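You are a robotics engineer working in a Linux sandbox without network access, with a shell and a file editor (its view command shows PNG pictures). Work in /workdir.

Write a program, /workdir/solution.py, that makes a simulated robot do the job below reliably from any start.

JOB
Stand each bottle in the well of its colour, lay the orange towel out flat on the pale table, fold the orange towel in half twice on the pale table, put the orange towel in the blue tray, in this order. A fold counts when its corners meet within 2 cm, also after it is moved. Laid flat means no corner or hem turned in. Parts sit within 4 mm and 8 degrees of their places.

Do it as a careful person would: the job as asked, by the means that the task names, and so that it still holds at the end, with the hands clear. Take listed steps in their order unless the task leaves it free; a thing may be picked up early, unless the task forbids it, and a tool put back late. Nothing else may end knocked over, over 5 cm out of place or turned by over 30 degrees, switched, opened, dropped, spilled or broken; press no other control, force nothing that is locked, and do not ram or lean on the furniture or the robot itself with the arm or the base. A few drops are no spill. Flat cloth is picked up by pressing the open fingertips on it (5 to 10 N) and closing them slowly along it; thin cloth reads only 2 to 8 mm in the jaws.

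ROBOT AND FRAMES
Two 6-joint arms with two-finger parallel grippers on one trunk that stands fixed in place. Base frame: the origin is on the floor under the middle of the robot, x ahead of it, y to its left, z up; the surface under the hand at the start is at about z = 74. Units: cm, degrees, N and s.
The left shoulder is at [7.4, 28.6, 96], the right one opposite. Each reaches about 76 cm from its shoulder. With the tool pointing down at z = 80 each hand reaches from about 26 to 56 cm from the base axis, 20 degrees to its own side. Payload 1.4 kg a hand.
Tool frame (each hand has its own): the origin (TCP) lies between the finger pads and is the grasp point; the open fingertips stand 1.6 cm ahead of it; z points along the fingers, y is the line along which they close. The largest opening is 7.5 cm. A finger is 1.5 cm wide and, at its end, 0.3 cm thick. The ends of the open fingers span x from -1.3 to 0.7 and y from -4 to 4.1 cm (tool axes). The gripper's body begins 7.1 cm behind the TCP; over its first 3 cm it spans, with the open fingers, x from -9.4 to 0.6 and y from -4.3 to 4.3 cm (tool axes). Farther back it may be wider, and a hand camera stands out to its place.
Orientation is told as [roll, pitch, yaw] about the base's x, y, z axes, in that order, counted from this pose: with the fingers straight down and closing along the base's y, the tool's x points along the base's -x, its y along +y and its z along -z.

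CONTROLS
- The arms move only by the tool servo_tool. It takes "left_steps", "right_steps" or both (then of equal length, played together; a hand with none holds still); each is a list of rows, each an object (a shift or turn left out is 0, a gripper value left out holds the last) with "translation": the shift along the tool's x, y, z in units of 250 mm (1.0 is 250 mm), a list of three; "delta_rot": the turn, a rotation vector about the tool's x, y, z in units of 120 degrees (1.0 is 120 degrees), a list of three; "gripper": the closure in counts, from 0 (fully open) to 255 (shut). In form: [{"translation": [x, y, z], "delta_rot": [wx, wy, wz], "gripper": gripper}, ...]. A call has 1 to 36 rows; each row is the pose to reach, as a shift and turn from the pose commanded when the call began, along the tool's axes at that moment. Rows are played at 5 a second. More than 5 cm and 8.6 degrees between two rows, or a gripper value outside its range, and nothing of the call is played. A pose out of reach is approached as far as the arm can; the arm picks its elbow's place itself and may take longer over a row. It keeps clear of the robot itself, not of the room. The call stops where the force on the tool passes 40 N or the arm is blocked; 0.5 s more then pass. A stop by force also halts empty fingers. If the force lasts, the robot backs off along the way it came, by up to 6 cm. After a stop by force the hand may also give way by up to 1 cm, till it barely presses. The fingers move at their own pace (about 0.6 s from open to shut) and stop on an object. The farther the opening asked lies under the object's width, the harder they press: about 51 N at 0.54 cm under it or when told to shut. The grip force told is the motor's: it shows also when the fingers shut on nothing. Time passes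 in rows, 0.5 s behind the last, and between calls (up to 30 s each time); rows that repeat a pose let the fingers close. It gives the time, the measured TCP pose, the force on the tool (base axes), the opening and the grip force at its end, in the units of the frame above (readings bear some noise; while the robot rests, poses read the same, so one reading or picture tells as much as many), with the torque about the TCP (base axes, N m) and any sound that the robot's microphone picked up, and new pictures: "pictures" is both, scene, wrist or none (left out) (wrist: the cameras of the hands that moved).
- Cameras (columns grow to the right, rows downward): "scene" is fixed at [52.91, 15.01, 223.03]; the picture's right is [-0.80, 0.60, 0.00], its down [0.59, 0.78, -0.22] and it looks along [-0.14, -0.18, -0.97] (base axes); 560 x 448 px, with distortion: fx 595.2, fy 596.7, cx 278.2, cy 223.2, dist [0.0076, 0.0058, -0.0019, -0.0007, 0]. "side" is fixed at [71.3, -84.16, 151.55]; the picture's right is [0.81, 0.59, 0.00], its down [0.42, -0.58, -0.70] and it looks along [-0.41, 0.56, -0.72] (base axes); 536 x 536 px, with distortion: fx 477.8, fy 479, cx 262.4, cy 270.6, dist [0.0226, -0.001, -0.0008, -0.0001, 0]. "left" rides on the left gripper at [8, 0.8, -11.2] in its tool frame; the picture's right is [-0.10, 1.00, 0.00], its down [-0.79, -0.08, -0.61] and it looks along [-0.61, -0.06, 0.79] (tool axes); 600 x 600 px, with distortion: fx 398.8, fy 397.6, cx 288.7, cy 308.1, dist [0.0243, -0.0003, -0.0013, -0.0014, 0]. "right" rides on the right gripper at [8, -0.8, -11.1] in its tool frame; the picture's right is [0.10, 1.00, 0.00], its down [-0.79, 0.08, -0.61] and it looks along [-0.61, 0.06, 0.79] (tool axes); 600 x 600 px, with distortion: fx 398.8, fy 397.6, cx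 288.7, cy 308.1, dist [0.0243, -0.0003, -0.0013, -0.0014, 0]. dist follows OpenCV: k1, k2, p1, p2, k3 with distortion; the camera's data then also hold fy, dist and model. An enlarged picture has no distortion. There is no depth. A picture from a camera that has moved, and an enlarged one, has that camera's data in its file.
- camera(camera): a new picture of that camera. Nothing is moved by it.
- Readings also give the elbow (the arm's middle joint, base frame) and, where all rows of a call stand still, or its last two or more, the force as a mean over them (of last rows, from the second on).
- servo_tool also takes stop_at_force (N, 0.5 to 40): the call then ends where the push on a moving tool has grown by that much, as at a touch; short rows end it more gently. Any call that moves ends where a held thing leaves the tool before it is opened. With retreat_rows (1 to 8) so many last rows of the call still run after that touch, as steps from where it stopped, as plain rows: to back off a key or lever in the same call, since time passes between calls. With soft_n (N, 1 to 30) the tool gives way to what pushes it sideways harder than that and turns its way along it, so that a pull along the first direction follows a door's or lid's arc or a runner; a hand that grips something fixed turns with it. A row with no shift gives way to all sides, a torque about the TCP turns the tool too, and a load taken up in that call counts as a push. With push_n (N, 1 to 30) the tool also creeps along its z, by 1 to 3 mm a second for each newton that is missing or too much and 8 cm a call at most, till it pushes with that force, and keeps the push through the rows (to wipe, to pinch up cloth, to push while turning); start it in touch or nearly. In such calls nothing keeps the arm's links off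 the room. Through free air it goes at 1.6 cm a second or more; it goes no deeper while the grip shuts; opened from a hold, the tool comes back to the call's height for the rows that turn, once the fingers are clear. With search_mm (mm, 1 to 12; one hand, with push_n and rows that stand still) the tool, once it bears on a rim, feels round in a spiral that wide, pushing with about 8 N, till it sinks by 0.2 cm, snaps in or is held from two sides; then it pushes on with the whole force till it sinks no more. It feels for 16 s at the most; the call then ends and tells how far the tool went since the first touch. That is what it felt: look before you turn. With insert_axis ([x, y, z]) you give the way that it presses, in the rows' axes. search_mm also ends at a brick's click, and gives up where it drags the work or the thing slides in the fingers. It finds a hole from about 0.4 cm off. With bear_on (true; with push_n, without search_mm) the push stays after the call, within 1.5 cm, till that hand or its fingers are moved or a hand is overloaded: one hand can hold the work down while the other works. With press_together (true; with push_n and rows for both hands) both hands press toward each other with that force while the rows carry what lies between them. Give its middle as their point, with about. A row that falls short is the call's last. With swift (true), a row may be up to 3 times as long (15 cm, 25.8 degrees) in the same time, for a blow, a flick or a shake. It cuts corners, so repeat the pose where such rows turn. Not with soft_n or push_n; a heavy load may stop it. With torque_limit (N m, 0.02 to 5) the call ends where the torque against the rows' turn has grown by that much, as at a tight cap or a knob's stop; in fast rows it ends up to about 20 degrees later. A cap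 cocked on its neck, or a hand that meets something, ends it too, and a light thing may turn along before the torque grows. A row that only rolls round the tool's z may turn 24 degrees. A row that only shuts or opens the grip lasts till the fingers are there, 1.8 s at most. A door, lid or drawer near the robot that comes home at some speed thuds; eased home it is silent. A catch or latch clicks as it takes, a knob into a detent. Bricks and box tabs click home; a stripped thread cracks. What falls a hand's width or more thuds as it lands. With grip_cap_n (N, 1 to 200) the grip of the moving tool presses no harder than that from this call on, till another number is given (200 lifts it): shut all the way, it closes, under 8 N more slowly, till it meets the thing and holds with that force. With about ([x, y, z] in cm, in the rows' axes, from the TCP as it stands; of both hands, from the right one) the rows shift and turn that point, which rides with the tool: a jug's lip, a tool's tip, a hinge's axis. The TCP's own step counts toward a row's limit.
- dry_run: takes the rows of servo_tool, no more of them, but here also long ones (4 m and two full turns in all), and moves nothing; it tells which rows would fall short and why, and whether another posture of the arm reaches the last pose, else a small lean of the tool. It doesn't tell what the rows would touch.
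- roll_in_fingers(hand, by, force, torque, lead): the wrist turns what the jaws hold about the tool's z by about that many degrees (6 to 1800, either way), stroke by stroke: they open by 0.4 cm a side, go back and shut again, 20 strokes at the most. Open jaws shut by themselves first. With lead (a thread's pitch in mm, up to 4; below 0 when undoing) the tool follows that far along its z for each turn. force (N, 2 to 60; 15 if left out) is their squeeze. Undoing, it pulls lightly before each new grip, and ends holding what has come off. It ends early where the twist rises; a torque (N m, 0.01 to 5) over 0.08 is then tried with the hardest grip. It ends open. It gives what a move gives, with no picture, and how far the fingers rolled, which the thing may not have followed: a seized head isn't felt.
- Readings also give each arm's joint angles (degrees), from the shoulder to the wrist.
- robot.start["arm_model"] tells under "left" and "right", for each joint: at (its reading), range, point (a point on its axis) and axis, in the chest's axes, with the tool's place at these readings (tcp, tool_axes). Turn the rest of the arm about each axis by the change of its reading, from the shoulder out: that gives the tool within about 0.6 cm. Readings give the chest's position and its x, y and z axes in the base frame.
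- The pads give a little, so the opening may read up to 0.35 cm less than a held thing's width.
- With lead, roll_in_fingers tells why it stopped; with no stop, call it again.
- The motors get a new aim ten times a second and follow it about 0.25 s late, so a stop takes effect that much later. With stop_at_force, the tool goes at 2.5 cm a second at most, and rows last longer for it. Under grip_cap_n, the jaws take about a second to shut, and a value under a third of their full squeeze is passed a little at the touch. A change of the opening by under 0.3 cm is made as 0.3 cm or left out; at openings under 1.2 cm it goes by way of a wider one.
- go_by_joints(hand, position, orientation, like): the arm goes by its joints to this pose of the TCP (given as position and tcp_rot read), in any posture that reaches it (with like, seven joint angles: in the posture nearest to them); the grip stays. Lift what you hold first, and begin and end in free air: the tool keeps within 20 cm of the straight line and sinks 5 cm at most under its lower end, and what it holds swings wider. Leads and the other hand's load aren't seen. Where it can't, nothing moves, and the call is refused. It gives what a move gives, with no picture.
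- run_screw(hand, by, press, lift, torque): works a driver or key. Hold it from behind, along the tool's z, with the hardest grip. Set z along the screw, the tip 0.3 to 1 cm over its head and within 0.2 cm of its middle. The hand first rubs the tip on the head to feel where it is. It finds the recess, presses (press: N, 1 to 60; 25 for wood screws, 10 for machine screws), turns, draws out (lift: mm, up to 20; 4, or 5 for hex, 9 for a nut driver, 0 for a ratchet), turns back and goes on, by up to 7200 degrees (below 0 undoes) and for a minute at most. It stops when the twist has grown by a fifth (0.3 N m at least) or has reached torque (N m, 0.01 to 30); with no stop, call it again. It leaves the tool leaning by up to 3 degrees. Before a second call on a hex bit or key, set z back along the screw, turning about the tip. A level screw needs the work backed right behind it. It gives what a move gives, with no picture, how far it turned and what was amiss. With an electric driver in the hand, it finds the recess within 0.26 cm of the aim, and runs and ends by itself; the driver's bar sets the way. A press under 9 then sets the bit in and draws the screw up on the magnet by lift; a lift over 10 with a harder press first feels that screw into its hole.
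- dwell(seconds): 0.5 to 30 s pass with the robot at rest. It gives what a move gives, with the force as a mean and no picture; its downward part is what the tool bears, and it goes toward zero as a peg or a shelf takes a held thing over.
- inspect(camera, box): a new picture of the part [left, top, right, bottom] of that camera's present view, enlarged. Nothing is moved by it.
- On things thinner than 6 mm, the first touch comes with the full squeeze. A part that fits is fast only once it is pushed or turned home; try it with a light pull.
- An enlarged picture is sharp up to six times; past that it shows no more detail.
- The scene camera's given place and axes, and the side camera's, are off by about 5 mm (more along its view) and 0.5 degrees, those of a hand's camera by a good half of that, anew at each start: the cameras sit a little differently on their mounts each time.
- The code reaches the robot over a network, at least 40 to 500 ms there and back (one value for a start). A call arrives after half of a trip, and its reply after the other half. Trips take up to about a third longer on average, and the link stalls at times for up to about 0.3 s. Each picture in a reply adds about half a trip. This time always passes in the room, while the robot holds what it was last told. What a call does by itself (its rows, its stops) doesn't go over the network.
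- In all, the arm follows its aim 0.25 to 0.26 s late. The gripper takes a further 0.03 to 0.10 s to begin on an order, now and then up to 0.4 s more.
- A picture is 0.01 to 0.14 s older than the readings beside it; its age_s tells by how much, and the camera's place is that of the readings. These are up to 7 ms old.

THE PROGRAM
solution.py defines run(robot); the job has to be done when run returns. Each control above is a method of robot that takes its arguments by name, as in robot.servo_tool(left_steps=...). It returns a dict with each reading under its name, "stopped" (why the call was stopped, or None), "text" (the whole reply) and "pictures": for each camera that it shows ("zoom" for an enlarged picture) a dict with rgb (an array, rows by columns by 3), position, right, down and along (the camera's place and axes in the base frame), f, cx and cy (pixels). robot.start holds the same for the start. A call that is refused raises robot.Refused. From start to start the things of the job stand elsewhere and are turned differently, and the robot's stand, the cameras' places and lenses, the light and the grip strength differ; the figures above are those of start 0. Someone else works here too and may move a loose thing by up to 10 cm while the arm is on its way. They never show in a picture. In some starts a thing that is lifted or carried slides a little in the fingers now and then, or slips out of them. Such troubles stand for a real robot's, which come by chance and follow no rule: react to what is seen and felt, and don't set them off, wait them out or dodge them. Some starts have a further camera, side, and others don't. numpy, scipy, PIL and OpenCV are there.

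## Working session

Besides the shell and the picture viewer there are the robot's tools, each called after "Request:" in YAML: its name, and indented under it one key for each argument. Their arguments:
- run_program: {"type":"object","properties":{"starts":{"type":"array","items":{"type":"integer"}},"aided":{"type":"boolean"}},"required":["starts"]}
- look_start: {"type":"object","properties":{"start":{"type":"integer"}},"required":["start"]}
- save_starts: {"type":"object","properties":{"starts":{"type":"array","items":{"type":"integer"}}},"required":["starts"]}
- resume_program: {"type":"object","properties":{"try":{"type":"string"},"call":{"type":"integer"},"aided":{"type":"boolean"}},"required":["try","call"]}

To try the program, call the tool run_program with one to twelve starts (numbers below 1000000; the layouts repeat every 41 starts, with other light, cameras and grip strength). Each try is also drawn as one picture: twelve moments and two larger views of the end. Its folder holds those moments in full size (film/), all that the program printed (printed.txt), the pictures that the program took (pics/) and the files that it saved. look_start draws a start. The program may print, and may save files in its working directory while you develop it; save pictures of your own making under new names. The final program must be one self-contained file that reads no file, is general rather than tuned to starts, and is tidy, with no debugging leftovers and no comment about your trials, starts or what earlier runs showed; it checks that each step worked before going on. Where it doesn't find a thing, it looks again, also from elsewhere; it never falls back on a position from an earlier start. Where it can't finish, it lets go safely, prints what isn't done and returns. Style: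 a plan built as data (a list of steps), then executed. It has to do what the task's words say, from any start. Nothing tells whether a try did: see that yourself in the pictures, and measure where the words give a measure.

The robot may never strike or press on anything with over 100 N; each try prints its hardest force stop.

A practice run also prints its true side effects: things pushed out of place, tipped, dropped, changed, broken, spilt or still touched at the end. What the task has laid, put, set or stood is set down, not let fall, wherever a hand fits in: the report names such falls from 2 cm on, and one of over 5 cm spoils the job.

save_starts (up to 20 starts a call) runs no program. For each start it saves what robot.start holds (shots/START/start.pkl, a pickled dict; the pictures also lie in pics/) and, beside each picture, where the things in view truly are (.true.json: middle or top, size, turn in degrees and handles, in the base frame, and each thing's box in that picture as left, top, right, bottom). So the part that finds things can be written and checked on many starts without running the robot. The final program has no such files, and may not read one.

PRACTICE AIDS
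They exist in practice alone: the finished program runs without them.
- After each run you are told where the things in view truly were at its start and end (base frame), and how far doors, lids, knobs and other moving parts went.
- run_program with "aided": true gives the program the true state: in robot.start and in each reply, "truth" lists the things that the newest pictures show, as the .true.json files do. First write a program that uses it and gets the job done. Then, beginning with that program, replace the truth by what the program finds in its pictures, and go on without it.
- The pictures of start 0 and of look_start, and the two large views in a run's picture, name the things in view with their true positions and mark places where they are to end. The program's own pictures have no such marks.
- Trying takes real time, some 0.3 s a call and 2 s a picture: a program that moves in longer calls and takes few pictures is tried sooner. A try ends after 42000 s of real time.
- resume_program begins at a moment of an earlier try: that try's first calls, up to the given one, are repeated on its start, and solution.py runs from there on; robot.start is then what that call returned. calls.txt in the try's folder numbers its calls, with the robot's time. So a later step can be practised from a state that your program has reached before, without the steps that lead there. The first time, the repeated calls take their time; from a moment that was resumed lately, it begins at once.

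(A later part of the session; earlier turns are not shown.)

```bash
cd /workdir && cat src/p9_job.py && sed -n 1,330p src/p8_towel.py
```

```text
# ---------------------------------------------------------------- the job

# act makes one attempt and looks at its outcome, and done judges that outcome. After a mishap,
# recover puts down what the hands hold and looks afresh. needs is the step whose outcome this one
# builds on, and after are steps that go before it but that it can do without.
Step = namedtuple("Step", "name act done recover attempts needs after", defaults=[None, ()])


def recover_bottles(rig, room):
    if not holds_bottle(rig, room):
        room.held = None
        rig.set_jaws(HANDS, 3.9, grip_cap_n=200)
    survey_bench(rig, room)
    if room.held:
        park_bottle(rig, room)


def recover_towel(rig, room):
    """Lay down whatever cloth the hands still hold, and look at it afresh."""
    tips = {hand: rig.arms[hand].tip for hand in holding(rig)}
    top = max((tip[2] for tip in tips.values()), default=TABLE_Z)
    tips = {hand: tip for hand, tip in tips.items() if tip[2] > top - 12}
    with contextlib.suppress(Trouble):
        for hand in set(HANDS) - set(tips):
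            rig.set_jaws([hand], 5.0, rest=2)
            raise_hands(rig, room.obstacles(), [hand])
            if top > TABLE_Z + 24:
                make_way(rig, hand, room.obstacles())
        if tips:
            way = placed(plan_lane(room.obstacles())[1], [30, 0, 0]) - np.mean(list(tips.values()), 0)
            way *= top > TABLE_Z + 24
            carry(rig, [({hand: Pose(at_height(tip + along * way, tip[2] + down * (TABLE_Z + 3.5 - tip[2])),
                                     rig.arms[hand].aim.R) for hand, tip in tips.items()}, 40)
                        for along, down in ((0.7, 0.3), (1, 1))], room.obstacles(but=["tray"]), speed=12)
    rig.set_jaws(HANDS, 5.0)
    survey_towel(rig, room)


def build_plan():
    """The steps of the job, in their order."""
    ready = Step("calibrate the arms and the cameras", calibrate, lambda room: room.calibrated,
                 lambda rig, room: raise_hands(rig, []), 3)
    bench = Step("find the bottles' holder", survey_bench, lambda room: room.holder,
                 recover_bottles, 3, ready)
    bottles = Step("stand each bottle in its well", seat_next_bottle, all_seated,
                   recover_bottles, 30, bench)
    found = Step("find the towel and the tray", survey_towel, lambda room: room.towel and room.tray,
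                 recover_towel, 3, bench)
    roomy = Step("make room for the towel", make_room,
                 lambda room: spare_room(room, room.tray) > 3.6, recover_towel, 6)
    flat = Step("lay the towel out flat", flatten_towel, lies_flat, recover_towel, 30,
                found, [bottles, roomy])
    halved = Step("fold the towel in half", partial(fold_towel, FIRST_FOLD), is_halved,
                  recover_towel, 16, flat, [bottles])
    quartered = Step("fold the towel in half again", partial(fold_towel, SECOND_FOLD), is_quartered,
                     recover_towel, 12, halved)
    fetched = Step("bring the tray up to the towel", fetch_tray, tray_is_near, recover_towel, 10, quartered)
    stowed = Step("put the towel in the tray", put_in_tray, is_stowed, recover_towel, 8,
                  fetched, [bottles])
    tidy = Step("put the tray back", lambda rig, room: move_tray(rig, room, room.tray_home),
                lambda room: not room.tray_home or tray_is_at(room, room.tray_home, 2.5), recover_towel, 6)
    neat = Step("have the corners meet within 2 cm", None, lambda room: room.gap <= FOLD_TOLERANCE, None, 0)
    return [ready, bench, bottles, found, flat, halved, quartered, stowed, tidy, neat]


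def attempt(rig, room, name, action):
    """Run an action; gives what went wrong, if anything did."""
    try:
        action(rig, room)
    except (Trouble, ValueError, cv2.error) as trouble:
        print(f"{name}: {trouble}")
        dbg("TROUBLE", trouble, "" if isinstance(trouble, Trouble) else traceback.format_exc())  #dbg
        return str(trouble)
    return None


def carry_out(rig, room, step):
    """Attempt a step until it is done, making good the steps that go before it if need be."""
    while not step.done(room):
        if room.tries[step.name] >= step.attempts or step.needs and not carry_out(rig, room, step.needs):
            return False
        for earlier in step.after:
            carry_out(rig, room, earlier)
        room.tries[step.name] += 1
        dbg("STEP", step.name, room.tries[step.name]); dbg_cap(60 if "flat" in step.name else 200)  #dbg
        mishap, declined, rig.declined = attempt(rig, room, step.name, step.act), rig.declined, 0
        for _ in range(3):
            if not mishap or not attempt(rig, room, step.name, step.recover):
                break
        rig.declined = declined + 1 if mishap == OUT_OF_REACH else 0
    return True


def run(robot):
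    rig, room, undone = Rig(robot), Room(), []
    for step in build_plan():
        if step.needs in undone or not carry_out(rig, room, step):
            undone.append(step)
    print("Not done: " + "; ".join(step.name for step in undone) if undone else "The job is done.")

# ---------------------------------------------------------------- laying the towel flat

WORK_AREA = Grid((17, -62), (70, 16), 4)
HIGH_REACH = 73.8
TRAY_RIM = np.vstack(np.linspace(*(np.roll(rectangle(*TRAY_SIZE[:2]), k, 0) for k in (0, 1)), 16)[1:-1])


def survey_tray(rig, room):
    for _ in range(3):
        view = rig.look(TABLE.corners())
        with contextlib.suppress(Trouble):
            room.tray = find_tray(view, behind_arms(rig, view.table_points()))
            break
    return view


def survey_towel(rig, room):
    """With the arms out of the way, find the tray and the towel's outline, and check the bottles."""
    raise_hands(rig, room.obstacles())
    clear_view(rig, np.vstack([*WORK_AREA.points(), placed(room.holder.pose, WELLS + 5 * UP)]),
               room.obstacles())
    view, hidden = survey_tray(rig, room), partial(behind_arms, rig)
    rough = find_towel(view, hidden).points[::8]
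    view = rig.look(np.vstack([rough + way for way in circle(3, count=8)]))
    room.towel = find_towel(view, hidden, room.layers * LAYER)
    room.top = find_top(view, room.towel, room.layers * LAYER)
    if room.under is not None:
        measure_fold(room)
    dbg_towel(room)  #dbg
    if not all(shows_seated(view, room, colour) for colour in filter(room.seated, COLOURS)):
        dbg("RESURVEY")  #dbg
        room.bottles = {}
        survey_bench(rig, room)


def plan_lane(obstacles):
    """The room beside the flat towel where it fits best, and the frame of its near edge there."""
    x, y, facing = combinations((23, 25, 27), np.arange(-24, 3, 0.5), range(-16, 17, 4))
    x += abs(facing) / 5
    hems = at_height(combinations(np.linspace(-3, 48, 35), TOWEL_WIDTH * np.r_[-0.5, 0.5]).T, 0)
    points = at_height(np.c_[x, y], BOARD_Z)[:, None] + hems @ turn_by(-facing[:, None] * UP)
    gap = np.min([box_distance(box, at_height(points, box.pose.p[2])).min(1) for box in obstacles], 0)
    best = np.argmin(np.maximum(6 - gap, 0) ** 2 + 99 * (gap < -0.4) + ((x - 23) / 2) ** 2
                     + ((y + 5) / 8) ** 2 + (facing / 8) ** 2)
    return gap[best], frame([x[best], y[best], TABLE_Z], facing[best])


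def plan_tray_way(room, goal):
    """The cost and the frames that take the tray to a goal, round the towel and over little new ground."""
    share = np.linspace(0, 1, 13)
    bow_x, bow_y, lag = combinations(range(-15, 16, 3), range(-15, 16, 3), (-1, 0, 1))
    bulge, (first, last) = share * (1 - share), (bearing(pose.R[:, 0]) for pose in (room.tray, goal))
    ways = Pose(room.tray.p + np.outer(share, goal.p - room.tray.p)
                + 4 * bulge[:, None] * at_height(np.c_[bow_x, bow_y], 0)[:, None],
                turn_by((first + (last - first) * (share + np.outer(lag, bulge)))[..., None] * UP))
    rims = ways.p[..., None, :] + TRAY_RIM @ np.swapaxes(ways.R, -1, -2)
    sheet, obstacles = fit_sheet(room.towel), room.obstacles(but=["tray"])
    if room.in_tray() < 0.4:
        obstacles.append(slab(sheet.pose, np.r_[sheet.sides[[1, 0]], 3]))
    gap = np.min([box_distance(box, at_height(rims, box.pose.p[2])).min(-1) for box in obstacles], 0)
    nearest, rightmost = np.moveaxis(rims.min(2), -1, 0)[:2]
    cost = (2 * np.maximum(2.5 - gap, 0) ** 2 + np.maximum(14 - nearest, 0) ** 2 / 2
            + np.maximum(rightmost[0, [0, -1]].min() - rightmost, 0) ** 2 / 6).max(1)
    cost += (bow_x ** 2 + bow_y ** 2) / 300 + lag ** 2 / 4
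    k = cost.argmin(); dbg("tray way", cost[k], bow_x[k], bow_y[k], lag[k], "gap", gap[k].min(), "near", nearest[k].min(), "right", rightmost[k].min() - rightmost[0, [0, -1]].min())  #dbg
    return cost.min(), chosen(ways, cost.argmin())


def move_tray(rig, room, goal):
    """Grip a long wall of the tray, and slide the tray to its goal, or as far as the wrist can turn."""
    hand, tray, obstacles = "right", room.tray, room.obstacles(but=["tray"])
    frames = plan_tray_way(room, goal)[1]
    along, side, yaw, lean = combinations(range(-10, 11, 5), (1, -1), (0, 180), range(-24, 25, 8))
    grips = tip_pose(at_height(np.c_[along, side * (TRAY_SIZE[1] / 2 - 0.15)], 1.7), attitude(yaw, lean))
    ways = joined(frames, chosen(grips, np.s_[:, None]))
    cloth = norm((ways.p[:, :1] - room.towel.points)[..., :2]).min(1)
    cost = np.maximum.accumulate(sum(awkwardness(rig, hand, poses, obstacles, 5.0)
                                     for poses in (ways, aloft(ways))), 1)
    cost += ((lean / 15) ** 2 + (along / 10) ** 2 + np.maximum(5 - cloth, 0) ** 2)[:, None]
    cost += np.r_[[np.inf] * 5, np.arange(14, 7, -1), 0]
    best, last = np.unravel_index(cost.argmin(), cost.shape)
    dbg("tray grip", cost.min(), along[best], side[best], yaw[best], lean[best], float(last))  #dbg
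    if np.isinf(cost.min()):
        raise Trouble("the tray's wall is out of reach")
    start, *way = (chosen(ways, (best, k)) for k in range(last + 1))
    hover(rig, {hand: start}, room.obstacles(), 5.0)
    survey_tray(rig, room)
    if not tray_is_at(room, tray, 2):
        raise Trouble("the tray is not where it was")
    room.tray_home = room.tray_home or tray
    rig.go(hand, start, stop_at_force=15)
    rig.set_jaws([hand], 0.0, rest=2)
    dbg("tray held", rig.arms[hand].opening, rig.arms[hand].pose.p - start.p)  #dbg
    stopped = pursue(rig, {hand: [shifted(pose, 0.2 * UP) for pose in way]}, speed=9, loaded=True)
    rig.set_jaws([hand], 2.5, rest=1, loaded=True)
    rig.move({hand: [shifted(rig.arms[hand].aim, 4 * UP)]})
    survey_towel(rig, room)
    dbg("tray moved", stopped, room.tray.p - goal.p, bearing(room.tray.R[:, 0]) - bearing(goal.R[:, 0]))  #dbg


def tray_is_at(room, place, tolerance):
    return norm(placed(room.tray, TRAY) - placed(place, TRAY)).max() < tolerance


def tray_aside(room, by):
    """The tray's frame if it stands so much to the right of where it was found."""
    home = room.tray_home or room.tray
    return shifted(home, -by * home.R[:, 1])


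def spare_room(room, tray):
    """The room beside the flat towel if the tray stands there."""
    return plan_lane(room.obstacles(but=["tray"]) + [slab(tray, TRAY_SIZE, 0.5)])[0]


def make_room(rig, room):
    """Move the tray as far aside from its own place as the towel needs, over bare table only."""
    need = next((by for by in (0, 3, 4.5, 6, 7.5, 9) if spare_room(room, tray_aside(room, by)) > 4.3), 10)
    beyond = np.arange(3.0, need + 3.5)
    rows = placed(tray_aside(room, TRAY_SIZE[1] / 2), at_height(combinations(-beyond, range(-17, 18))[::-1].T, 0))
    clear_view(rig, rows, room.obstacles())
    view = rig.look(rows)
    free = wooden(view) | coloured(view, "pale blue")
    taken = (sample(free, view.pixel(rows)) < 0.5) & view.shows(rows, 2) & ~behind_arms(rig, rows)
    dbg("make room", need, taken.reshape(len(beyond), -1).mean(1))  #dbg
    by = np.min(beyond[taken.reshape(len(beyond), -1).mean(1) > 0.15] - 1.5, initial=need)
    move_tray(rig, room, tray_aside(room, by))


def confirm_towel(rig, room, hand, point):
    """Make sure, by the camera of a hovering hand, that the towel still lies as it did at this point."""
    view, loop = rig.hand_view(hand), room.towel.points
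    inward = unit(np.cross(UP, np.roll(loop, -8, 0) - np.roll(loop, 8, 0)))
    near = norm((loop - point)[:, :2]) < 9
    bare = wooden(view) & (tint(view)[..., 0] < 0.24)
    cloth = coloured(view, "orange") & (view.rgb[..., 0] > 110)
    for depth, wrong in ((2.5, bare), (-2.5, cloth)):
        probes = np.array([at_height(loop + depth * inward, z)[near] for z in (TABLE_Z, point[2])])
        seen = view.shows(probes).all(0)
        dbg("confirm", hand, depth, seen.sum(), np.sum(sample(wrong, view.pixel(probes)).min(0) > 0.5))  #dbg
        if np.sum(sample(wrong, view.pixel(probes)).min(0) > 0.5) > 0.3 * seen.sum() + 3:
            raise Trouble("the towel is not where it was")


def take_corners(rig, room, corners, pinches, then, freedom):
    """Pinch up two corners of the towel; gives the hands' poses, and the points that they pinned."""
    cost, poses = plan_pinches(rig, pinches, room.obstacles(), freedom, then, play=3.3 * freedom)
    dbg("take corners", cost, {h: (yaw_of(p.R).round(), p.R[:, 2]) for h, p in poses.items()})  #dbg
    if np.isinf(cost):
        raise Trouble("the towel's corners are out of reach")
    hover(rig, poses, room.obstacles(), pinches["left"].opening)
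    for hand, corner in zip(HANDS, corners):
        confirm_towel(rig, room, hand, at_height(corner, pinches[hand].anchor[2] + 0.8))
    pinned = pinch_cloth(rig, pinches, poses)
    dbg_hold(rig)  #dbg
    return poses, pinned


def corner_pairs(outline):
    """Pairs of a left and a right corner, the likeliest ends of a near, short edge first."""
    pairs = []
    for left, right in itertools.permutations(find_corners(outline), 2):
        line, apart = edge_between(left.point, right.point), norm(left.point - right.point)
        facing = abs(bearing(line.R[:, 0]))
        if facing < 100 and 9 < apart < 36:
            cloth = local(line, outline.points)[:, 0]
            doubt = (np.sqrt(min(left.flaw, 16)) + np.sqrt(min(right.flaw, 16))
                     + max(facing - 30, 0) / 10 + line.p[0] / 4 + min(-cloth.min(), cloth.max()) / 3
                     + abs(apart - TOWEL_WIDTH) / (4 if apart < TOWEL_WIDTH else 2))
            pairs.append((doubt, left, right))
    return [pair[1:] for pair in sorted(pairs, key=lambda pair: pair[0])]


def open_edge(outline):
    """The left and right end of a short edge that lies open toward the robot, if there is one."""
    if area_within(outline.points) < 0.5 * TOWEL_LENGTH * TOWEL_WIDTH:
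        return None
    for left, right in corner_pairs(outline):
        facing = bearing(left.point - right.point) - 90
        if (abs(norm(left.point - right.point) - TOWEL_WIDTH + 0.8) < 1.8 and abs(facing) < 45
                and all(corner.flaw < 6 and abs(wrapped(bearing(corner.inward) - facing + 45 * side)) < 20
                        for corner, side in ((left, 1), (right, -1)))):
            return left.point, right.point
    return None


def tip_pinches(room, tip):
    """Pinches at a tip of the towel, and beside it in case it lies against something.

    With both fingertips on a folded towel, a pinch takes the top layer alone and so undoes the folds.
    """
    outline, depth, jaws = (room.top, 7.0, (5.4, 3.0)) if room.layers > 1 else (room.towel, 4.3, (6.2, 8.0))
    depth, height = depth + 0.5 * (room.misses % 3), 0.8 + room.layers * LAYER
    for steps in (0, 10, -10, 20, -20):
        loop = np.roll(outline.points, -norm(outline.points - tip).argmin() - steps, 0)
        inward = unit(np.cross(UP, loop[10] - loop[-10]))
        yield Pinch(loop[0] + depth * inward + height * UP, bearing(inward), *jaws)


def take_tip(rig, room, lane, hands, tips):
    """Pinch up the first of these tips that is in reach; gives the hand and its yaw to the cloth."""
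    for tip, hand in itertools.product(tips, hands):
        later = Pose(placed(lane, [15, 12 * HANDS[hand], 10]), lane.R @ turn("z", -18 * HANDS[hand]))
        for pinch in tip_pinches(room, tip):
            then = {hand: joined(later, inverted(frame(pinch.anchor, pinch.inward)))}
            # Only one way round leaves the wrist the turn that it needs to hang the towel up.
            cost, poses = plan_pinches(rig, {hand: pinch}, room.obstacles(), 12, then, [90 * HANDS[hand]])
            dbg("tip", hand, pinch.anchor, round(pinch.inward), cost)  #dbg
            if np.isfinite(cost):
                hover(rig, poses, room.obstacles(), pinch.opening)
                room.misses += 1
                pinch_cloth(rig, {hand: pinch}, poses)
                room.tries["unfolding"] += room.layers > 1
                room.misses, room.layers, room.laid, room.gap = 0, 1, None, np.inf
                return hand, yaw_to_cloth(pinch, poses[hand])
    raise Trouble("no tip of the towel is in reach")


def tips_near(outline, spot, spread):
    """The outline's tips, those first that are likeliest the corner which is looked for at a spot."""
    return [corner.point for corner in sorted(find_corners(outline), key=lambda corner: (
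        norm(corner.point - spot) / spread + np.sqrt(min(corner.flaw, 25))))]


# The yaw of a hand to cloth that it caught from below, and that so leaves it on its camera's side.
CAUGHT = 180
HANG_HEIGHT = 67.0
# How long the towel hangs from a hand that holds it near a corner, and right at one.
ROUGH_DIAGONAL, TRUE_DIAGONAL = 43.5, 47.5
# The places (back, down) from which a hand comes to catch the hanging towel's end.
CATCHING = [(9, 2.5), (6, 2.5), (3, 2.5), (-0.3, 2.5), (-0.3, 0)]


def hang(rig, room, lane, hand, yaw):
    """Let the towel hang from one hand alone, high over the lane."""
    other = opposite(hand)
    if rig.arms[other].opening < 3:
        rig.set_jaws([other], FULL_OPENING, rest=2)
    raise_hands(rig, room.obstacles(), [other])
    make_way(rig, other, room.obstacles() + [hanging_room(rig, hand)])
    over = partial(station, {hand: yaw}, Pose(lane.p * [1, 0.55, 1], lane.R), 15)
    halfway = (rig.arms[hand].tip[2] - TABLE_Z + HANG_HEIGHT) / 2
    carry(rig, [over(halfway, 0, -110, 60, 45), over(HANG_HEIGHT, 0, -180, 40, 90)], room.obstacles(), speed=18)


def hanging_room(rig, hand):
    return Box(frame(rig.arms[hand].tip - 28 * UP, 0), 16 * UP, 9.0)


def level_poses(rig, hand, point, obstacles, places, lean, roll, dislike):
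    """Nearly level poses that face a point from these places (back, down).

    dislike gives the cost of the bearing that they face.
    """
    yaw, more, twist = combinations(range(-140, 141, 10), (-20, -13, -6, 0, 6), (-30, -15, 0, 15, 30))
    R = attitude(yaw, lean + more) @ turn_by(np.outer(roll + twist, UP))
    poses = [Pose(point - back * heading(yaw) - down * UP, R) for back, down in places]
    motion = norm(inverse(hand, poses[0]) - inverse(hand, rig.arms[hand].aim))
    obstacles, other = obstacles + [PLATE_BERTH, ball(shoulder(hand), 8.5)], rig.arms[opposite(hand)].aim
    cost = dislike(yaw) + (more / 12) ** 2 + (twist / 25) ** 2 + (motion / 150) ** 2 + np.max(
        [awkwardness(rig, hand, pose, obstacles, FULL_OPENING, other) for pose in poses], axis=0)
    k = cost.argmin(); dbg("level pose", hand, point, yaw[k], lean + more[k], roll + twist[k], cost[k])  #dbg
    if np.isinf(cost.min()):
        raise Trouble("the hanging towel's end is out of reach")
    return [chosen(pose, cost.argmin()) for pose in poses]


def find_lowest(rig, room, hand):
    """The lowest point of the hanging towel, as a hand's camera sees it from two sides at its level."""
    top, obstacles = rig.arms[opposite(hand)].tip, room.obstacles()
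    lowest, sights, barred = top - 49 * UP, [], []

    def tried_already(yaw):
        return sum((np.maximum(45 - abs(wrapped(yaw - bearing(way))), 0) / 12) ** 2
                   for way in barred + [ray for _, ray in sights[-1:]])

    for _ in range(6):
        pose, = level_poses(rig, hand, lowest, obstacles, [(15, -4)], 72, 0, tried_already)
        try:
            approach(rig, {hand: pose}, obstacles + [hanging_room(rig, opposite(hand))],
                     opening=FULL_OPENING, rest=1)
        except Trouble:
            dbg("BARRED", sys.exc_info()[1])  #dbg
            barred.append(pose.R[:, 2])
            continue
        sight = sight_lowest(rig.hand_view(hand))
        if not sight:
            lowest = top + 0.75 * (lowest - top)
        elif abs(sight[1][2]) > 0.22:
            lowest = lowest + 0.7 * (crossing([sight], lowest)[0] - lowest)
        else:
            sights = sights[-1:] + [sight]
            lowest, miss = crossing(sights, lowest)
            dbg("lowest", lowest - top, miss, sight[1]); dbg("     ", *_true_towel())  #dbg
            if sights[0][1] @ sight[1] < 0.95 and miss < 1.3 and norm((lowest - top)[:2]) < 16:
                return lowest
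        lowest = top + np.clip(lowest - top, [-10, -10, -55], [10, 10, -22])
    raise Trouble("the hanging towel's end cannot be made out")


def catch_lowest(rig, room, hand):
    """Take the lowest point of the hanging towel, which is always a corner.

    The hand comes from its own side, so that the towel does not wind round its arm later, and
    with its camera up, so that its slanting fingers reach no cloth higher up.
    """
    top, obstacles = rig.arms[opposite(hand)].tip, room.obstacles()
    for attempt in range(3):
        goal = find_lowest(rig, room, hand) + (1.9 + 0.7 * attempt) * UP
        start, *way = level_poses(rig, hand, goal, obstacles, CATCHING, 80, 180,
                                  lambda yaw: heading(yaw) @ (goal - top) / 4 + 3 * (HANDS[hand] * yaw > -45))
        approach(rig, {hand: start}, obstacles + [hanging_room(rig, opposite(hand))])
        rig.go(hand, *way, speed=14)
        if PICS: rig.hand_view(hand)  #dbg
        rig.set_jaws([hand], 0.0)
        for _ in range(3):
            rig.call("dwell", seconds=0.8)
            if rig.arms[hand].opening < 1:
                break
        if PICS: rig.hand_view(hand); dbg("caught", hand_span(rig), rig.arms[hand].opening, *_true_towel())  #dbg
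        if hand in holding(rig):
            return
        rig.go(hand, start, opening=FULL_OPENING)
    raise Trouble(f"the {hand} hand missed the hanging towel's end")


def tip_over(rig, room, lane, yaws, high):
    """Turn the towel that hangs from the high hand end over end, with the other hand at its foot."""
    length = 0.92 * hand_span(rig)
    span = max(0.54 * length, 19)
```

```bash
cd /workdir && sed -n 331,702p src/p8_towel.py
```

```text
    top, drop = HANG_HEIGHT - 5, np.sqrt(max(length ** 2 - span ** 2, 0))
    first, last = (station(yaws, shifted(lane, HANDS[hand] * (6 - span / 2) * lane.R[:, 1]), 15,
                           paired(hand, top, top - drop), span, paired(hand, -140, -60), 60,
                           paired(hand, 70, 30)) for hand in (high, opposite(high)))
    level = station(yaws, lane, 13, top - drop / 2, max(length, span), -90, 60, 30)
    if PICS: carry(rig, [first, level], room.obstacles(), speed=18); dbg_side(rig, 32)  #dbg
    if PICS: return carry(rig, [last], room.obstacles(), speed=18)  #dbg
    carry(rig, [first, level, last], room.obstacles(), speed=18)


# Speed, rest and places (ahead, height) that lay a hanging towel away from the robot. Its free end
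# has to touch down slowly and at a flat angle, or the hem gets tucked under.
LAYING_AWAY = [(12, 4, [(1.5, 45.5)]), (6, 0, [(3, 44.5), (18, 37.5)]), (15, 0, [(26, 28), (33, 17), (37, 5)])]


def take_next_tip(rig, room, lane, hands, spot):
    """Let the first of these hands go, and pinch up the tip of the towel that lies near a spot."""
    let_go(rig, {hands[0]: lane.R[:, 0]}, room.obstacles())
    clear_view(rig, spot + circle(12), room.obstacles(), hands)
    room.towel = find_towel(rig.look_around(spot, 26), partial(behind_arms, rig))
    dbg_side(rig)  #dbg
    tips = [tip for tip in tips_near(room.towel, spot, 2.5) if norm(tip - spot) < 15]
    return take_tip(rig, room, lane, hands, tips[:2])


def trail_corner(rig, room, lane, hand):
    """Trail a caught corner out and pinch it from the table, so that the towel hangs open from it."""
    hang(rig, room, lane, hand, CAUGHT)
    carry(rig, [station({hand: CAUGHT}, lane, ahead, height, 12, -150, 60, lean) for ahead, height, lean
                in ((9, 42, 45), (8, 19, 40), (19, 12, 35), (30, 3, 25))], room.obstacles(), speed=17)
    spot = at_height(rig.arms[hand].tip, TABLE_Z) + 2 * lane.R[:, 0]
    return take_next_tip(rig, room, lane, [hand, opposite(hand)], spot)


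def exchange_corner(rig, room, lane, yaws, hand):
    """Lay a hand's end of the diagonal away, and take the corner beside the other end; gives its yaw."""
    pair = partial(paired, hand)
    for speed, rest, places in LAYING_AWAY:
        carry(rig, [station(yaws, lane, pair(ahead, 9), pair(height + 1, 9), 24, pair(-130, -50), 60, pair(45, 0))
                    for ahead, height in places], room.obstacles(), speed=speed, rest=rest)
    return take_next_tip(rig, room, lane, [hand], placed(lane, [8, 12 * HANDS[hand], 0]))[1]


def stretch(rig, room, lane, yaws):
    """Lift the towel and draw it taut between the hands; gives the span for that."""
    over, slack = partial(station, yaws, lane, 12), max(0.85 * hand_span(rig), 17)
    carry(rig, [over(24, slack, -SPLAY, 60), over(42, slack, -10, 60)], room.obstacles())
    carry(rig, [over(42, 52, -35, 60)], room.obstacles(), stop_at_force=7)
    dbg("span", slack, hand_span(rig) - 0.7)  #dbg
    dbg_side(rig, 32)  #dbg
    return hand_span(rig) - 0.7


def take_short_edge(rig, room, lane):
    """Go from corner to corner of the crumpled towel, up to a short edge; gives the yaws and span.

    The hand that came second leads the next time, since its side of the towel hangs out best.
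    """
    spot = placed(lane, [5, 12 * HANDS[room.lead], 0])
    tips = tips_near(room.towel, spot, 9) + list(room.towel.points[::30])
    if room.layers > 1:
        tips = tips_near(room.top, placed(fit_sheet(room.towel).pose, [11, 14, 0]), 9) + list(room.top.points[::30])
    high, yaw = take_tip(rig, room, lane, [room.lead, opposite(room.lead)], tips)
    for _ in range(5):
        low = room.lead = opposite(high)
        dbg_cap()  #dbg
        yaws = {high: yaw, low: CAUGHT}
        hang(rig, room, lane, high, yaw)
        catch_lowest(rig, room, low)
        length = hand_span(rig)
        dbg("LENGTH", length)  #dbg
        tip_over(rig, room, lane, yaws, high)
        if length < ROUGH_DIAGONAL:
            high, yaw = trail_corner(rig, room, lane, low)
            continue
        yaws[low] = exchange_corner(rig, room, lane, yaws, low)
        span = stretch(rig, room, lane, yaws)
        if 20.5 < span < 31.5:
            return yaws, span
        if length < TRUE_DIAGONAL:
            high, yaw = low, yaws[low]
    raise Trouble("no short edge of the towel came to hand")


def shake_out(rig, room, lane, yaws, span):
    """Lay the hanging towel away from the robot, so that its free end lies open."""
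    for speed, rest, places in LAYING_AWAY:
        carry(rig, [station(yaws, lane, *place, span, 0, 60) for place in places], room.obstacles(),
              speed=speed, rest=rest)
    let_go(rig, dict.fromkeys(yaws, -lane.R[:, 0]), room.obstacles())


def hand_span(rig):
    return norm(rig.arms["left"].tip - rig.arms["right"].tip)


def lift_edge(rig, room, lane, corners):
    """Lift the towel by the corners of its near edge; gives the hands' yaws, and their span when taut."""
    line, pinches, then = edge_between(*corners), {}, {}
    for (hand, side), corner in zip(HANDS.items(), corners):
        anchor = corner + line.R @ [3.5, -2.7 * side, LAYER]
        pinches[hand] = Pinch(anchor, bearing(line.R[:, 0]) - side * SPLAY, 5.8, 1.5)
        end = Pose(placed(lane, local(line, anchor) + 3 * UP), lane.R)
        then[hand] = joined(end, inverted(Pose(anchor, line.R)))
    poses, _ = take_corners(rig, room, corners, pinches, then, 6)
    yaws = {hand: yaw_to_cloth(pinches[hand], poses[hand]) for hand in HANDS}
    span = TOWEL_WIDTH + 0.8 - norm(corners[0] - corners[1]) + hand_span(rig)
    carry(rig, [station(yaws, line, 4, 9, span, -SPLAY, 30), station(yaws, line, 8, 28, span, -SPLAY / 2, 45)],
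          room.obstacles(), speed=16)
    return yaws, span


def draw_out(rig, room, lane, yaws, span):
    """Set the hanging towel's free end down far away, and draw the rest back to the robot."""
    over, obstacles = partial(station, yaws, lane), room.obstacles()
    reach = next(ahead for ahead in np.arange(52, 0, -0.5) if all(
        norm((placed(lane, [ahead, side * span / 2, 0]) - shoulder(hand))[:2]) < HIGH_REACH
        for hand, side in HANDS.items()))
    carry(rig, [over(26, 47, span, 0, 60), over(reach, 45.5, span, 0, 60)], obstacles, speed=16, rest=4)
    carry(rig, [over(reach - back, height, span, 0, 60) for back, height in ((0, 43.3), (3, 41.3), (7, 38.5))],
          obstacles, speed=6)
    carry(rig, [over(reach - 19, 27, span, -10, 45), over(max(reach - 30, 14), 16, span, -20, 30),
                over(9.3, 7, span, -SPLAY, 20), over(3.4, 1.6, span, -SPLAY, 15)],
          obstacles + [PLATE_BERTH._replace(rounding=3.8)], speed=11)
    dbg_hold(rig)  #dbg
    let_go(rig, {hand: -lane.R @ heading(-side * SPLAY) for hand, side in HANDS.items()},
           obstacles, (0.7, 1.8))


def flatten_towel(rig, room):
    """Hanging free opens one end of the towel, so it is laid out one way and then the other."""
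    lane, edge = plan_lane(room.obstacles())[1], room.layers == 1 and open_edge(room.towel)
    room.tries["edge"] += 1
    if edge and room.tries["edge"] == 2:
        slide_towel(rig, room, edge_between(*edge), 6, [(5, 11), (5, 9)])
        return
    if edge and room.tries["edge"] < 5:
        yaws, span = lift_edge(rig, room, lane, edge)
        lay_out = draw_out if room.laid is shake_out else shake_out
    else:
        yaws, span = take_short_edge(rig, room, lane)
        lay_out = shake_out
    room.laid, room.tries["edge"] = lay_out, 0
    lay_out(rig, room, lane, yaws, span)
    dbg("LAID", lay_out.__name__)  #dbg
    survey_towel(rig, room)


def lies_flat(room):
    sharp = [corner for corner in find_corners(room.towel) if corner.flaw < 8]
    return (len(sharp) == 4 and has_size(room, WHOLE_WIDTH, WHOLE_LENGTH, 1.5)
            and area_within(room.top.points) > 0.98 * area_within(room.towel.points))


# ---------------------------------------------------------------- folding and putting away

# Both folds go across the towel's length. A fold across the first one would leave the inner layers
# too long by the way round its crease, and so push their corners apart.
WHOLE_WIDTH, WHOLE_LENGTH = (27.8, 31.6), (43.5, 46.2)
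HALF_LENGTH, QUARTER_LENGTH = (20.0, 23.8), (8.8, 13.4)
FOLD_TOLERANCE = 2.0

# A fold lifts so many layers, with pinches (depth, opening, tilt) that are set in from the sides.
# The hands rise to the places (ahead, height) of lift, then follow arc to where the far edge is,
# and end short of it and to its left. They draw the edge between them taut by so much.
Fold = namedtuple("Fold", "layers pinch inset lift arc short aside taut")
FIRST_FOLD = Fold(1, (4.2, 6.2, 3.0), 2.7, [(0, 9), (-3.5, 20)],
                  [(-18, 16), (-9, 13.5), (-3, 6.5)], (-0.1, 0.8), -0.3, 0.5)
SECOND_FOLD = Fold(2, (4.4, 6.7, 8.0), 2.7, [(1.5, 5), (4, 7)],
                   [(-6.5, 8), (-3.5, 6.5), (-1.5, 4.3)], (0.5, 0.4), 0.2, 0.3)
SHARES = np.linspace(0, 1, 7)
TUNE = dict(depth=5.6, opening=7.4, tilt=15, aside=1.8, taut=0.3, high=10, dabs=())


def plan_slide(rig, obstacles, frames, twist, spots):
    """The cost and the hands' ways for sliding the towel through frames by two spots on it."""
    yaw, lean, later = combinations(range(-180, 180, 15), *[range(-36, 37, 12)] * 2)[..., None]
    R = attitude(yaw + SHARES * twist, lean + SHARES * (later - lean))
    ways = {hand: tip_pose(frames.p + frames.R @ spot, R) for hand, spot in zip(HANDS, spots)}
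    return best_pair(ways, {
        hand: (np.hypot(lean, later)[:, 0] / 30) ** 2
        + awkwardness(rig, hand, way, obstacles, 6.0).max(1)
        + awkwardness(rig, hand, aloft(chosen(way, np.s_[:, 0])), obstacles, 6.0)
        for hand, way in ways.items()})


def slide_towel(rig, room, now, place, holds):
    """Press open fingers on the towel at one of these holds (ahead, aside), and slide it into the lane.

    If need be, it is turned only a part of the way.
    """
    obstacles, plans, height = room.obstacles(), [], max(room.layers, 2) * LAYER
    lane = plan_lane(obstacles)[1]
    path = np.outer(np.minimum(2 * SHARES, 1), placed(lane, [place, 0, 0]) - now.p)
    for part, (ahead, aside) in itertools.product((1, 0.5), holds):
        twist = part * wrapped(bearing(lane.R[:, 0]) - bearing(now.R[:, 0]))
        frames = Pose(now.p + path, turn("z", SHARES * twist) @ now.R)
        plans.append(plan_slide(rig, obstacles, frames, twist, [[ahead, aside, height], [ahead, -aside, height]]))
        dbg("slide", ahead, aside, twist, plans[-1][0], {h: (yaw_of(w.R)[[0, -1]], w.R[[0, -1], 2, 0]) for h, w in plans[-1][1].items()})  #dbg
        if plans[-1][0] < 4:
            break
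    cost, ways = min(plans, key=lambda plan: plan[0])
    if np.isinf(cost):
        raise Trouble("the towel cannot be slid from where it lies")
    hover(rig, {hand: chosen(way, 0) for hand, way in ways.items()}, obstacles, 6.0)
    rig.travel({hand: [chosen(way, 0)] for hand, way in ways.items()}, speed=8, loaded=True)
    rig.travel({hand: [chosen(way, k) for k in (0, 0, 0, *range(len(way.p)))]
                for hand, way in ways.items()}, speed=5, push_n=2)
    rig.move({hand: [shifted(arm.aim, 2.5 * UP)] for hand, arm in rig.arms.items()})
    survey_towel(rig, room)


def edge_pinches(fold, corners):
    """The pinches at the towel's near corners, and the motion that takes each to the fold's end."""
    near, (depth, opening, tilt), pinches, then = edge_between(*corners[:2]), fold.pinch, {}, {}
    for (hand, side), corner in zip(HANDS.items(), corners):
        anchor = corner + near.R @ [depth, -side * fold.inset, fold.layers * LAYER]
        pinches[hand] = Pinch(anchor, bearing(near.R[:, 0]), opening, tilt)
        end = Pose(anchor + near.R @ [8 + 13 / fold.layers, 0, 2], near.R @ turn("y", -10 - 10 * side))
        then[hand] = joined(end, inverted(Pose(anchor, near.R)))
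    return pinches, then


def taut_line(rig, poses, pinned, taut):
    """The line between two pinches, and a maker of stations at places (ahead, rise) over any line.

    The hands turn about the line between them only, or the cloth would go slack and ruck up.
    """
    held = edge_between(*(arm.tip for arm in rig.arms.values()))
    span = norm((pinned["left"] - pinned["right"])[:2]) + taut
    return held, lambda line, places: [
        ({hand: Pose(placed(line, [ahead, side * span / 2, rise]), line.R @ held.R.T @ poses[hand].R)
          for hand, side in HANDS.items()}, 5) for ahead, rise in places]


def fold_over(rig, room, fold):
    """Lay the towel's near edge on its far one."""
    sheet, obstacles, height = fit_sheet(room.towel), room.obstacles(), fold.layers * LAYER
    near, (pinches, then) = edge_between(*sheet.corners[:2]), edge_pinches(fold, sheet.corners)
    poses, pinned = take_corners(rig, room, sheet.corners, pinches, then, 1.5)
    dbg("layers", [a.opening for a in rig.arms.values()], [(pinned[h] - c) @ near.R for h, c in zip(HANDS, sheet.corners)])  #dbg
    if min(arm.opening for arm in rig.arms.values()) < 0.3 * (fold.layers - 1):
        raise Trouble("a layer of the towel was left behind")
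    held, arc = taut_line(rig, poses, pinned, fold.taut)
    carry(rig, arc(held, fold.lift), obstacles, 0.03, speed=12)
    view = rig.look(placed(near, rectangle(30, 38) + [26 / fold.layers, 0, 0]))
    far = find_far_edge(find_towel(view, partial(behind_arms, rig), height), near, sheet.sides[2] + 0.3)
    dbg("far edge", far.p, local(edge_between(*sheet.corners[[3, 2]]), far.p), bearing(far.R[:, 0]) - bearing(sheet.corners[3] - sheet.corners[2]) + 90)  #dbg
    dbg_side(rig, 18)  #dbg
    end = edge_between(*(
        placed(far, (pinned[hand] - corner) @ near.R * [-1, 1, 0] + [-short, side * sheet.sides[0] / 2 + fold.aside, 0])
        for (hand, side), corner, short in zip(HANDS.items(), sheet.corners, fold.short)))
    carry(rig, arc(end, fold.arc), obstacles, 0.03, speed=10)
    carry(rig, arc(end, [(0, 0.8 + 2 * height)]), obstacles, 0.03, speed=5)
    dbg_hold(rig, True)  #dbg
    room.layers = 2 * fold.layers
    room.under = placed(far, np.outer([1, -1], [0, sheet.sides[2] / 2 + 0.15, 0]))
    let_go(rig, dict.fromkeys(HANDS, far.R[:, 0]), obstacles, (2.2, 3.3))
    survey_towel(rig, room)


def measure_fold(room):
    """Tell from a fresh fold's top layer, and from the far corners that it covered, how well they meet."""
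    pose = fit_sheet(room.towel).pose
    top, widest = corner_reach(room.top.points, pose), corner_reach(room.towel.points, pose, 2.6)
    under, room.under = np.minimum(corner_reach(room.under, pose), widest), None
    covered = room.stack[:room.layers // 2]
    room.stack = np.r_[covered - covered.max(0), [(top - under)[:2] - [-0.2, 0.15]]]
    room.gap = norm(room.stack[:, None] - room.stack).max()
    dbg("MEASURED", room.layers // 2, *(room.stack[1:] - room.stack[0]).reshape(-1, 2), room.gap)  #dbg


def corners_meet(room):
    """Whether the last fold measured well, and no layer has slid out since.

    Each time that the towel had to be unfolded again, a little more is let pass.
    """
    pose, limit = fit_sheet(room.towel).pose, FOLD_TOLERANCE + 0.1 * (room.tries["unfolding"] - 2)
    bared = norm(corner_reach(room.towel.points, pose, 2.6) - corner_reach(room.top.points, pose))
    return room.gap < limit and bared.max() < limit + 0.4


def lies_in_reach(rig, room, fold):
    """Whether the towel lies well for a fold; with each attempt, less is asked."""
    pinches, then = edge_pinches(fold, fit_sheet(room.towel).corners)
    room.tries[fold.layers] += 1
    dbg("in reach", fold.layers, plan_pinches(rig, pinches, room.obstacles(), 1.5, then, play=5)[0])  #dbg
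    return plan_pinches(rig, pinches, room.obstacles(), 1.5, then, play=5)[0] < 12 * room.tries[fold.layers]


def fold_towel(fold, rig, room):
    """Fold the towel, or first slide it to where the hands have the room for that."""
    if lies_in_reach(rig, room, fold):
        fold_over(rig, room, fold)
    else:
        slide_towel(rig, room, fit_sheet(room.towel).pose, 23, [(ahead / fold.layers, 10) for ahead in (10, 7, 4)])


def has_size(room, across, ahead, ragged=2.4):
    """Whether the towel is a neat rectangle whose sides are within these bounds."""
    sheet = fit_sheet(room.towel)
    least, most = np.transpose(2 * [across, ahead])
    return sheet.ragged < ragged and np.all((least < sheet.sides) & (sheet.sides < most))


def is_halved(room):
    return has_size(room, WHOLE_WIDTH, HALF_LENGTH) and corners_meet(room)


def is_quartered(room):
    return ((has_size(room, WHOLE_WIDTH, QUARTER_LENGTH) or has_size(room, QUARTER_LENGTH, WHOLE_WIDTH))
            and corners_meet(room))


def is_stowed(room):
    return room.in_tray() == 1 and is_quartered(room)


def before_towel(room):
    """The tray's frame if it stands alongside the folded towel, between that and the robot."""
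    near = edge_between(*fit_sheet(room.towel).corners[:2])
    return frame(placed(near, [-15, -2, 0]), bearing(near.R[:, 0]) - 90)


def over_tray(tray):
    return Pose(tray.p, tray.R @ turn("z", 90))


def end_pinches(room, tray):
    """The folded towel's ends, the pinches there, and the motion that takes each into the tray."""
    sheet = fit_sheet(room.towel)
    ends = [edge_between(*sheet.corners[pair]) for pair in ([3, 0], [1, 2])]
    pinches = {hand: Pinch(placed(end, [TUNE["depth"], side * TUNE["aside"], 3.3 * LAYER]), bearing(end.R[:, 0]), TUNE["opening"], TUNE["tilt"])
               for (hand, side), end in zip(HANDS.items(), ends)}
    then = joined(shifted(over_tray(tray), 4 * UP), inverted(sheet.pose))
    return [end.p for end in ends], pinches, dict.fromkeys(HANDS, then)


def tray_is_near(room):
    return is_quartered(room) and tray_is_at(room, before_towel(room), 7)


def fetch_tray(rig, room):
    """Bring the tray to where both hands reach it, or first slide the towel to where that can be done."""
    goal = before_towel(room)
    _, pinches, then = end_pinches(room, goal)
    cost = plan_tray_way(room, goal)[0] + plan_pinches(rig, pinches, room.obstacles(), 2, then)[0]
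    room.tries["ends"] += 1
    dbg("fetch", cost)  #dbg
    if cost < 14 * room.tries["ends"]:
        move_tray(rig, room, goal)
    else:
        slide_towel(rig, room, fit_sheet(room.towel).pose, 27, [(0, 11), (-2, 9)])


def put_in_tray(rig, room):
    """Carry the folded towel by all the layers of both ends; those of a loose end would slide apart."""
    ends, pinches, then = end_pinches(room, room.tray)
    poses, pinned = take_corners(rig, room, ends, pinches, then, 2)
    dbg("layers", [a.opening for a in rig.arms.values()], [a.tip - pinned[h] for h, a in rig.arms.items()])  #dbg
    held, arc = taut_line(rig, poses, pinned, TUNE["taut"])
    obstacles = room.obstacles(but=["tray"]) + tray_walls(room.tray)
    line = Pose(placed(over_tray(room.tray), [TUNE["aside"] + 1, 0, 0]), over_tray(room.tray).R)
    carry(rig, arc(held, [(-1, TUNE["high"] - 1), (-5, TUNE["high"])]) + arc(line, [(5, TUNE["high"])]), obstacles, 0.3, speed=9)
    dbg_hold(rig, True)  #dbg
    carry(rig, arc(line, [(2.5, 6), (0.5, 3.2), (0, 2.6)]), obstacles, 0.3, speed=6)
    dbg_side(rig, 18)  #dbg
    let_go(rig, {hand: side * line.R[:, 1] for hand, side in HANDS.items()}, obstacles, TUNE["dabs"])
    survey_towel(rig, room)
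    dbg("IN TRAY", room.in_tray(), local(room.tray, room.towel.points).min(0), local(room.tray, room.towel.points).max(0))  #dbg
```

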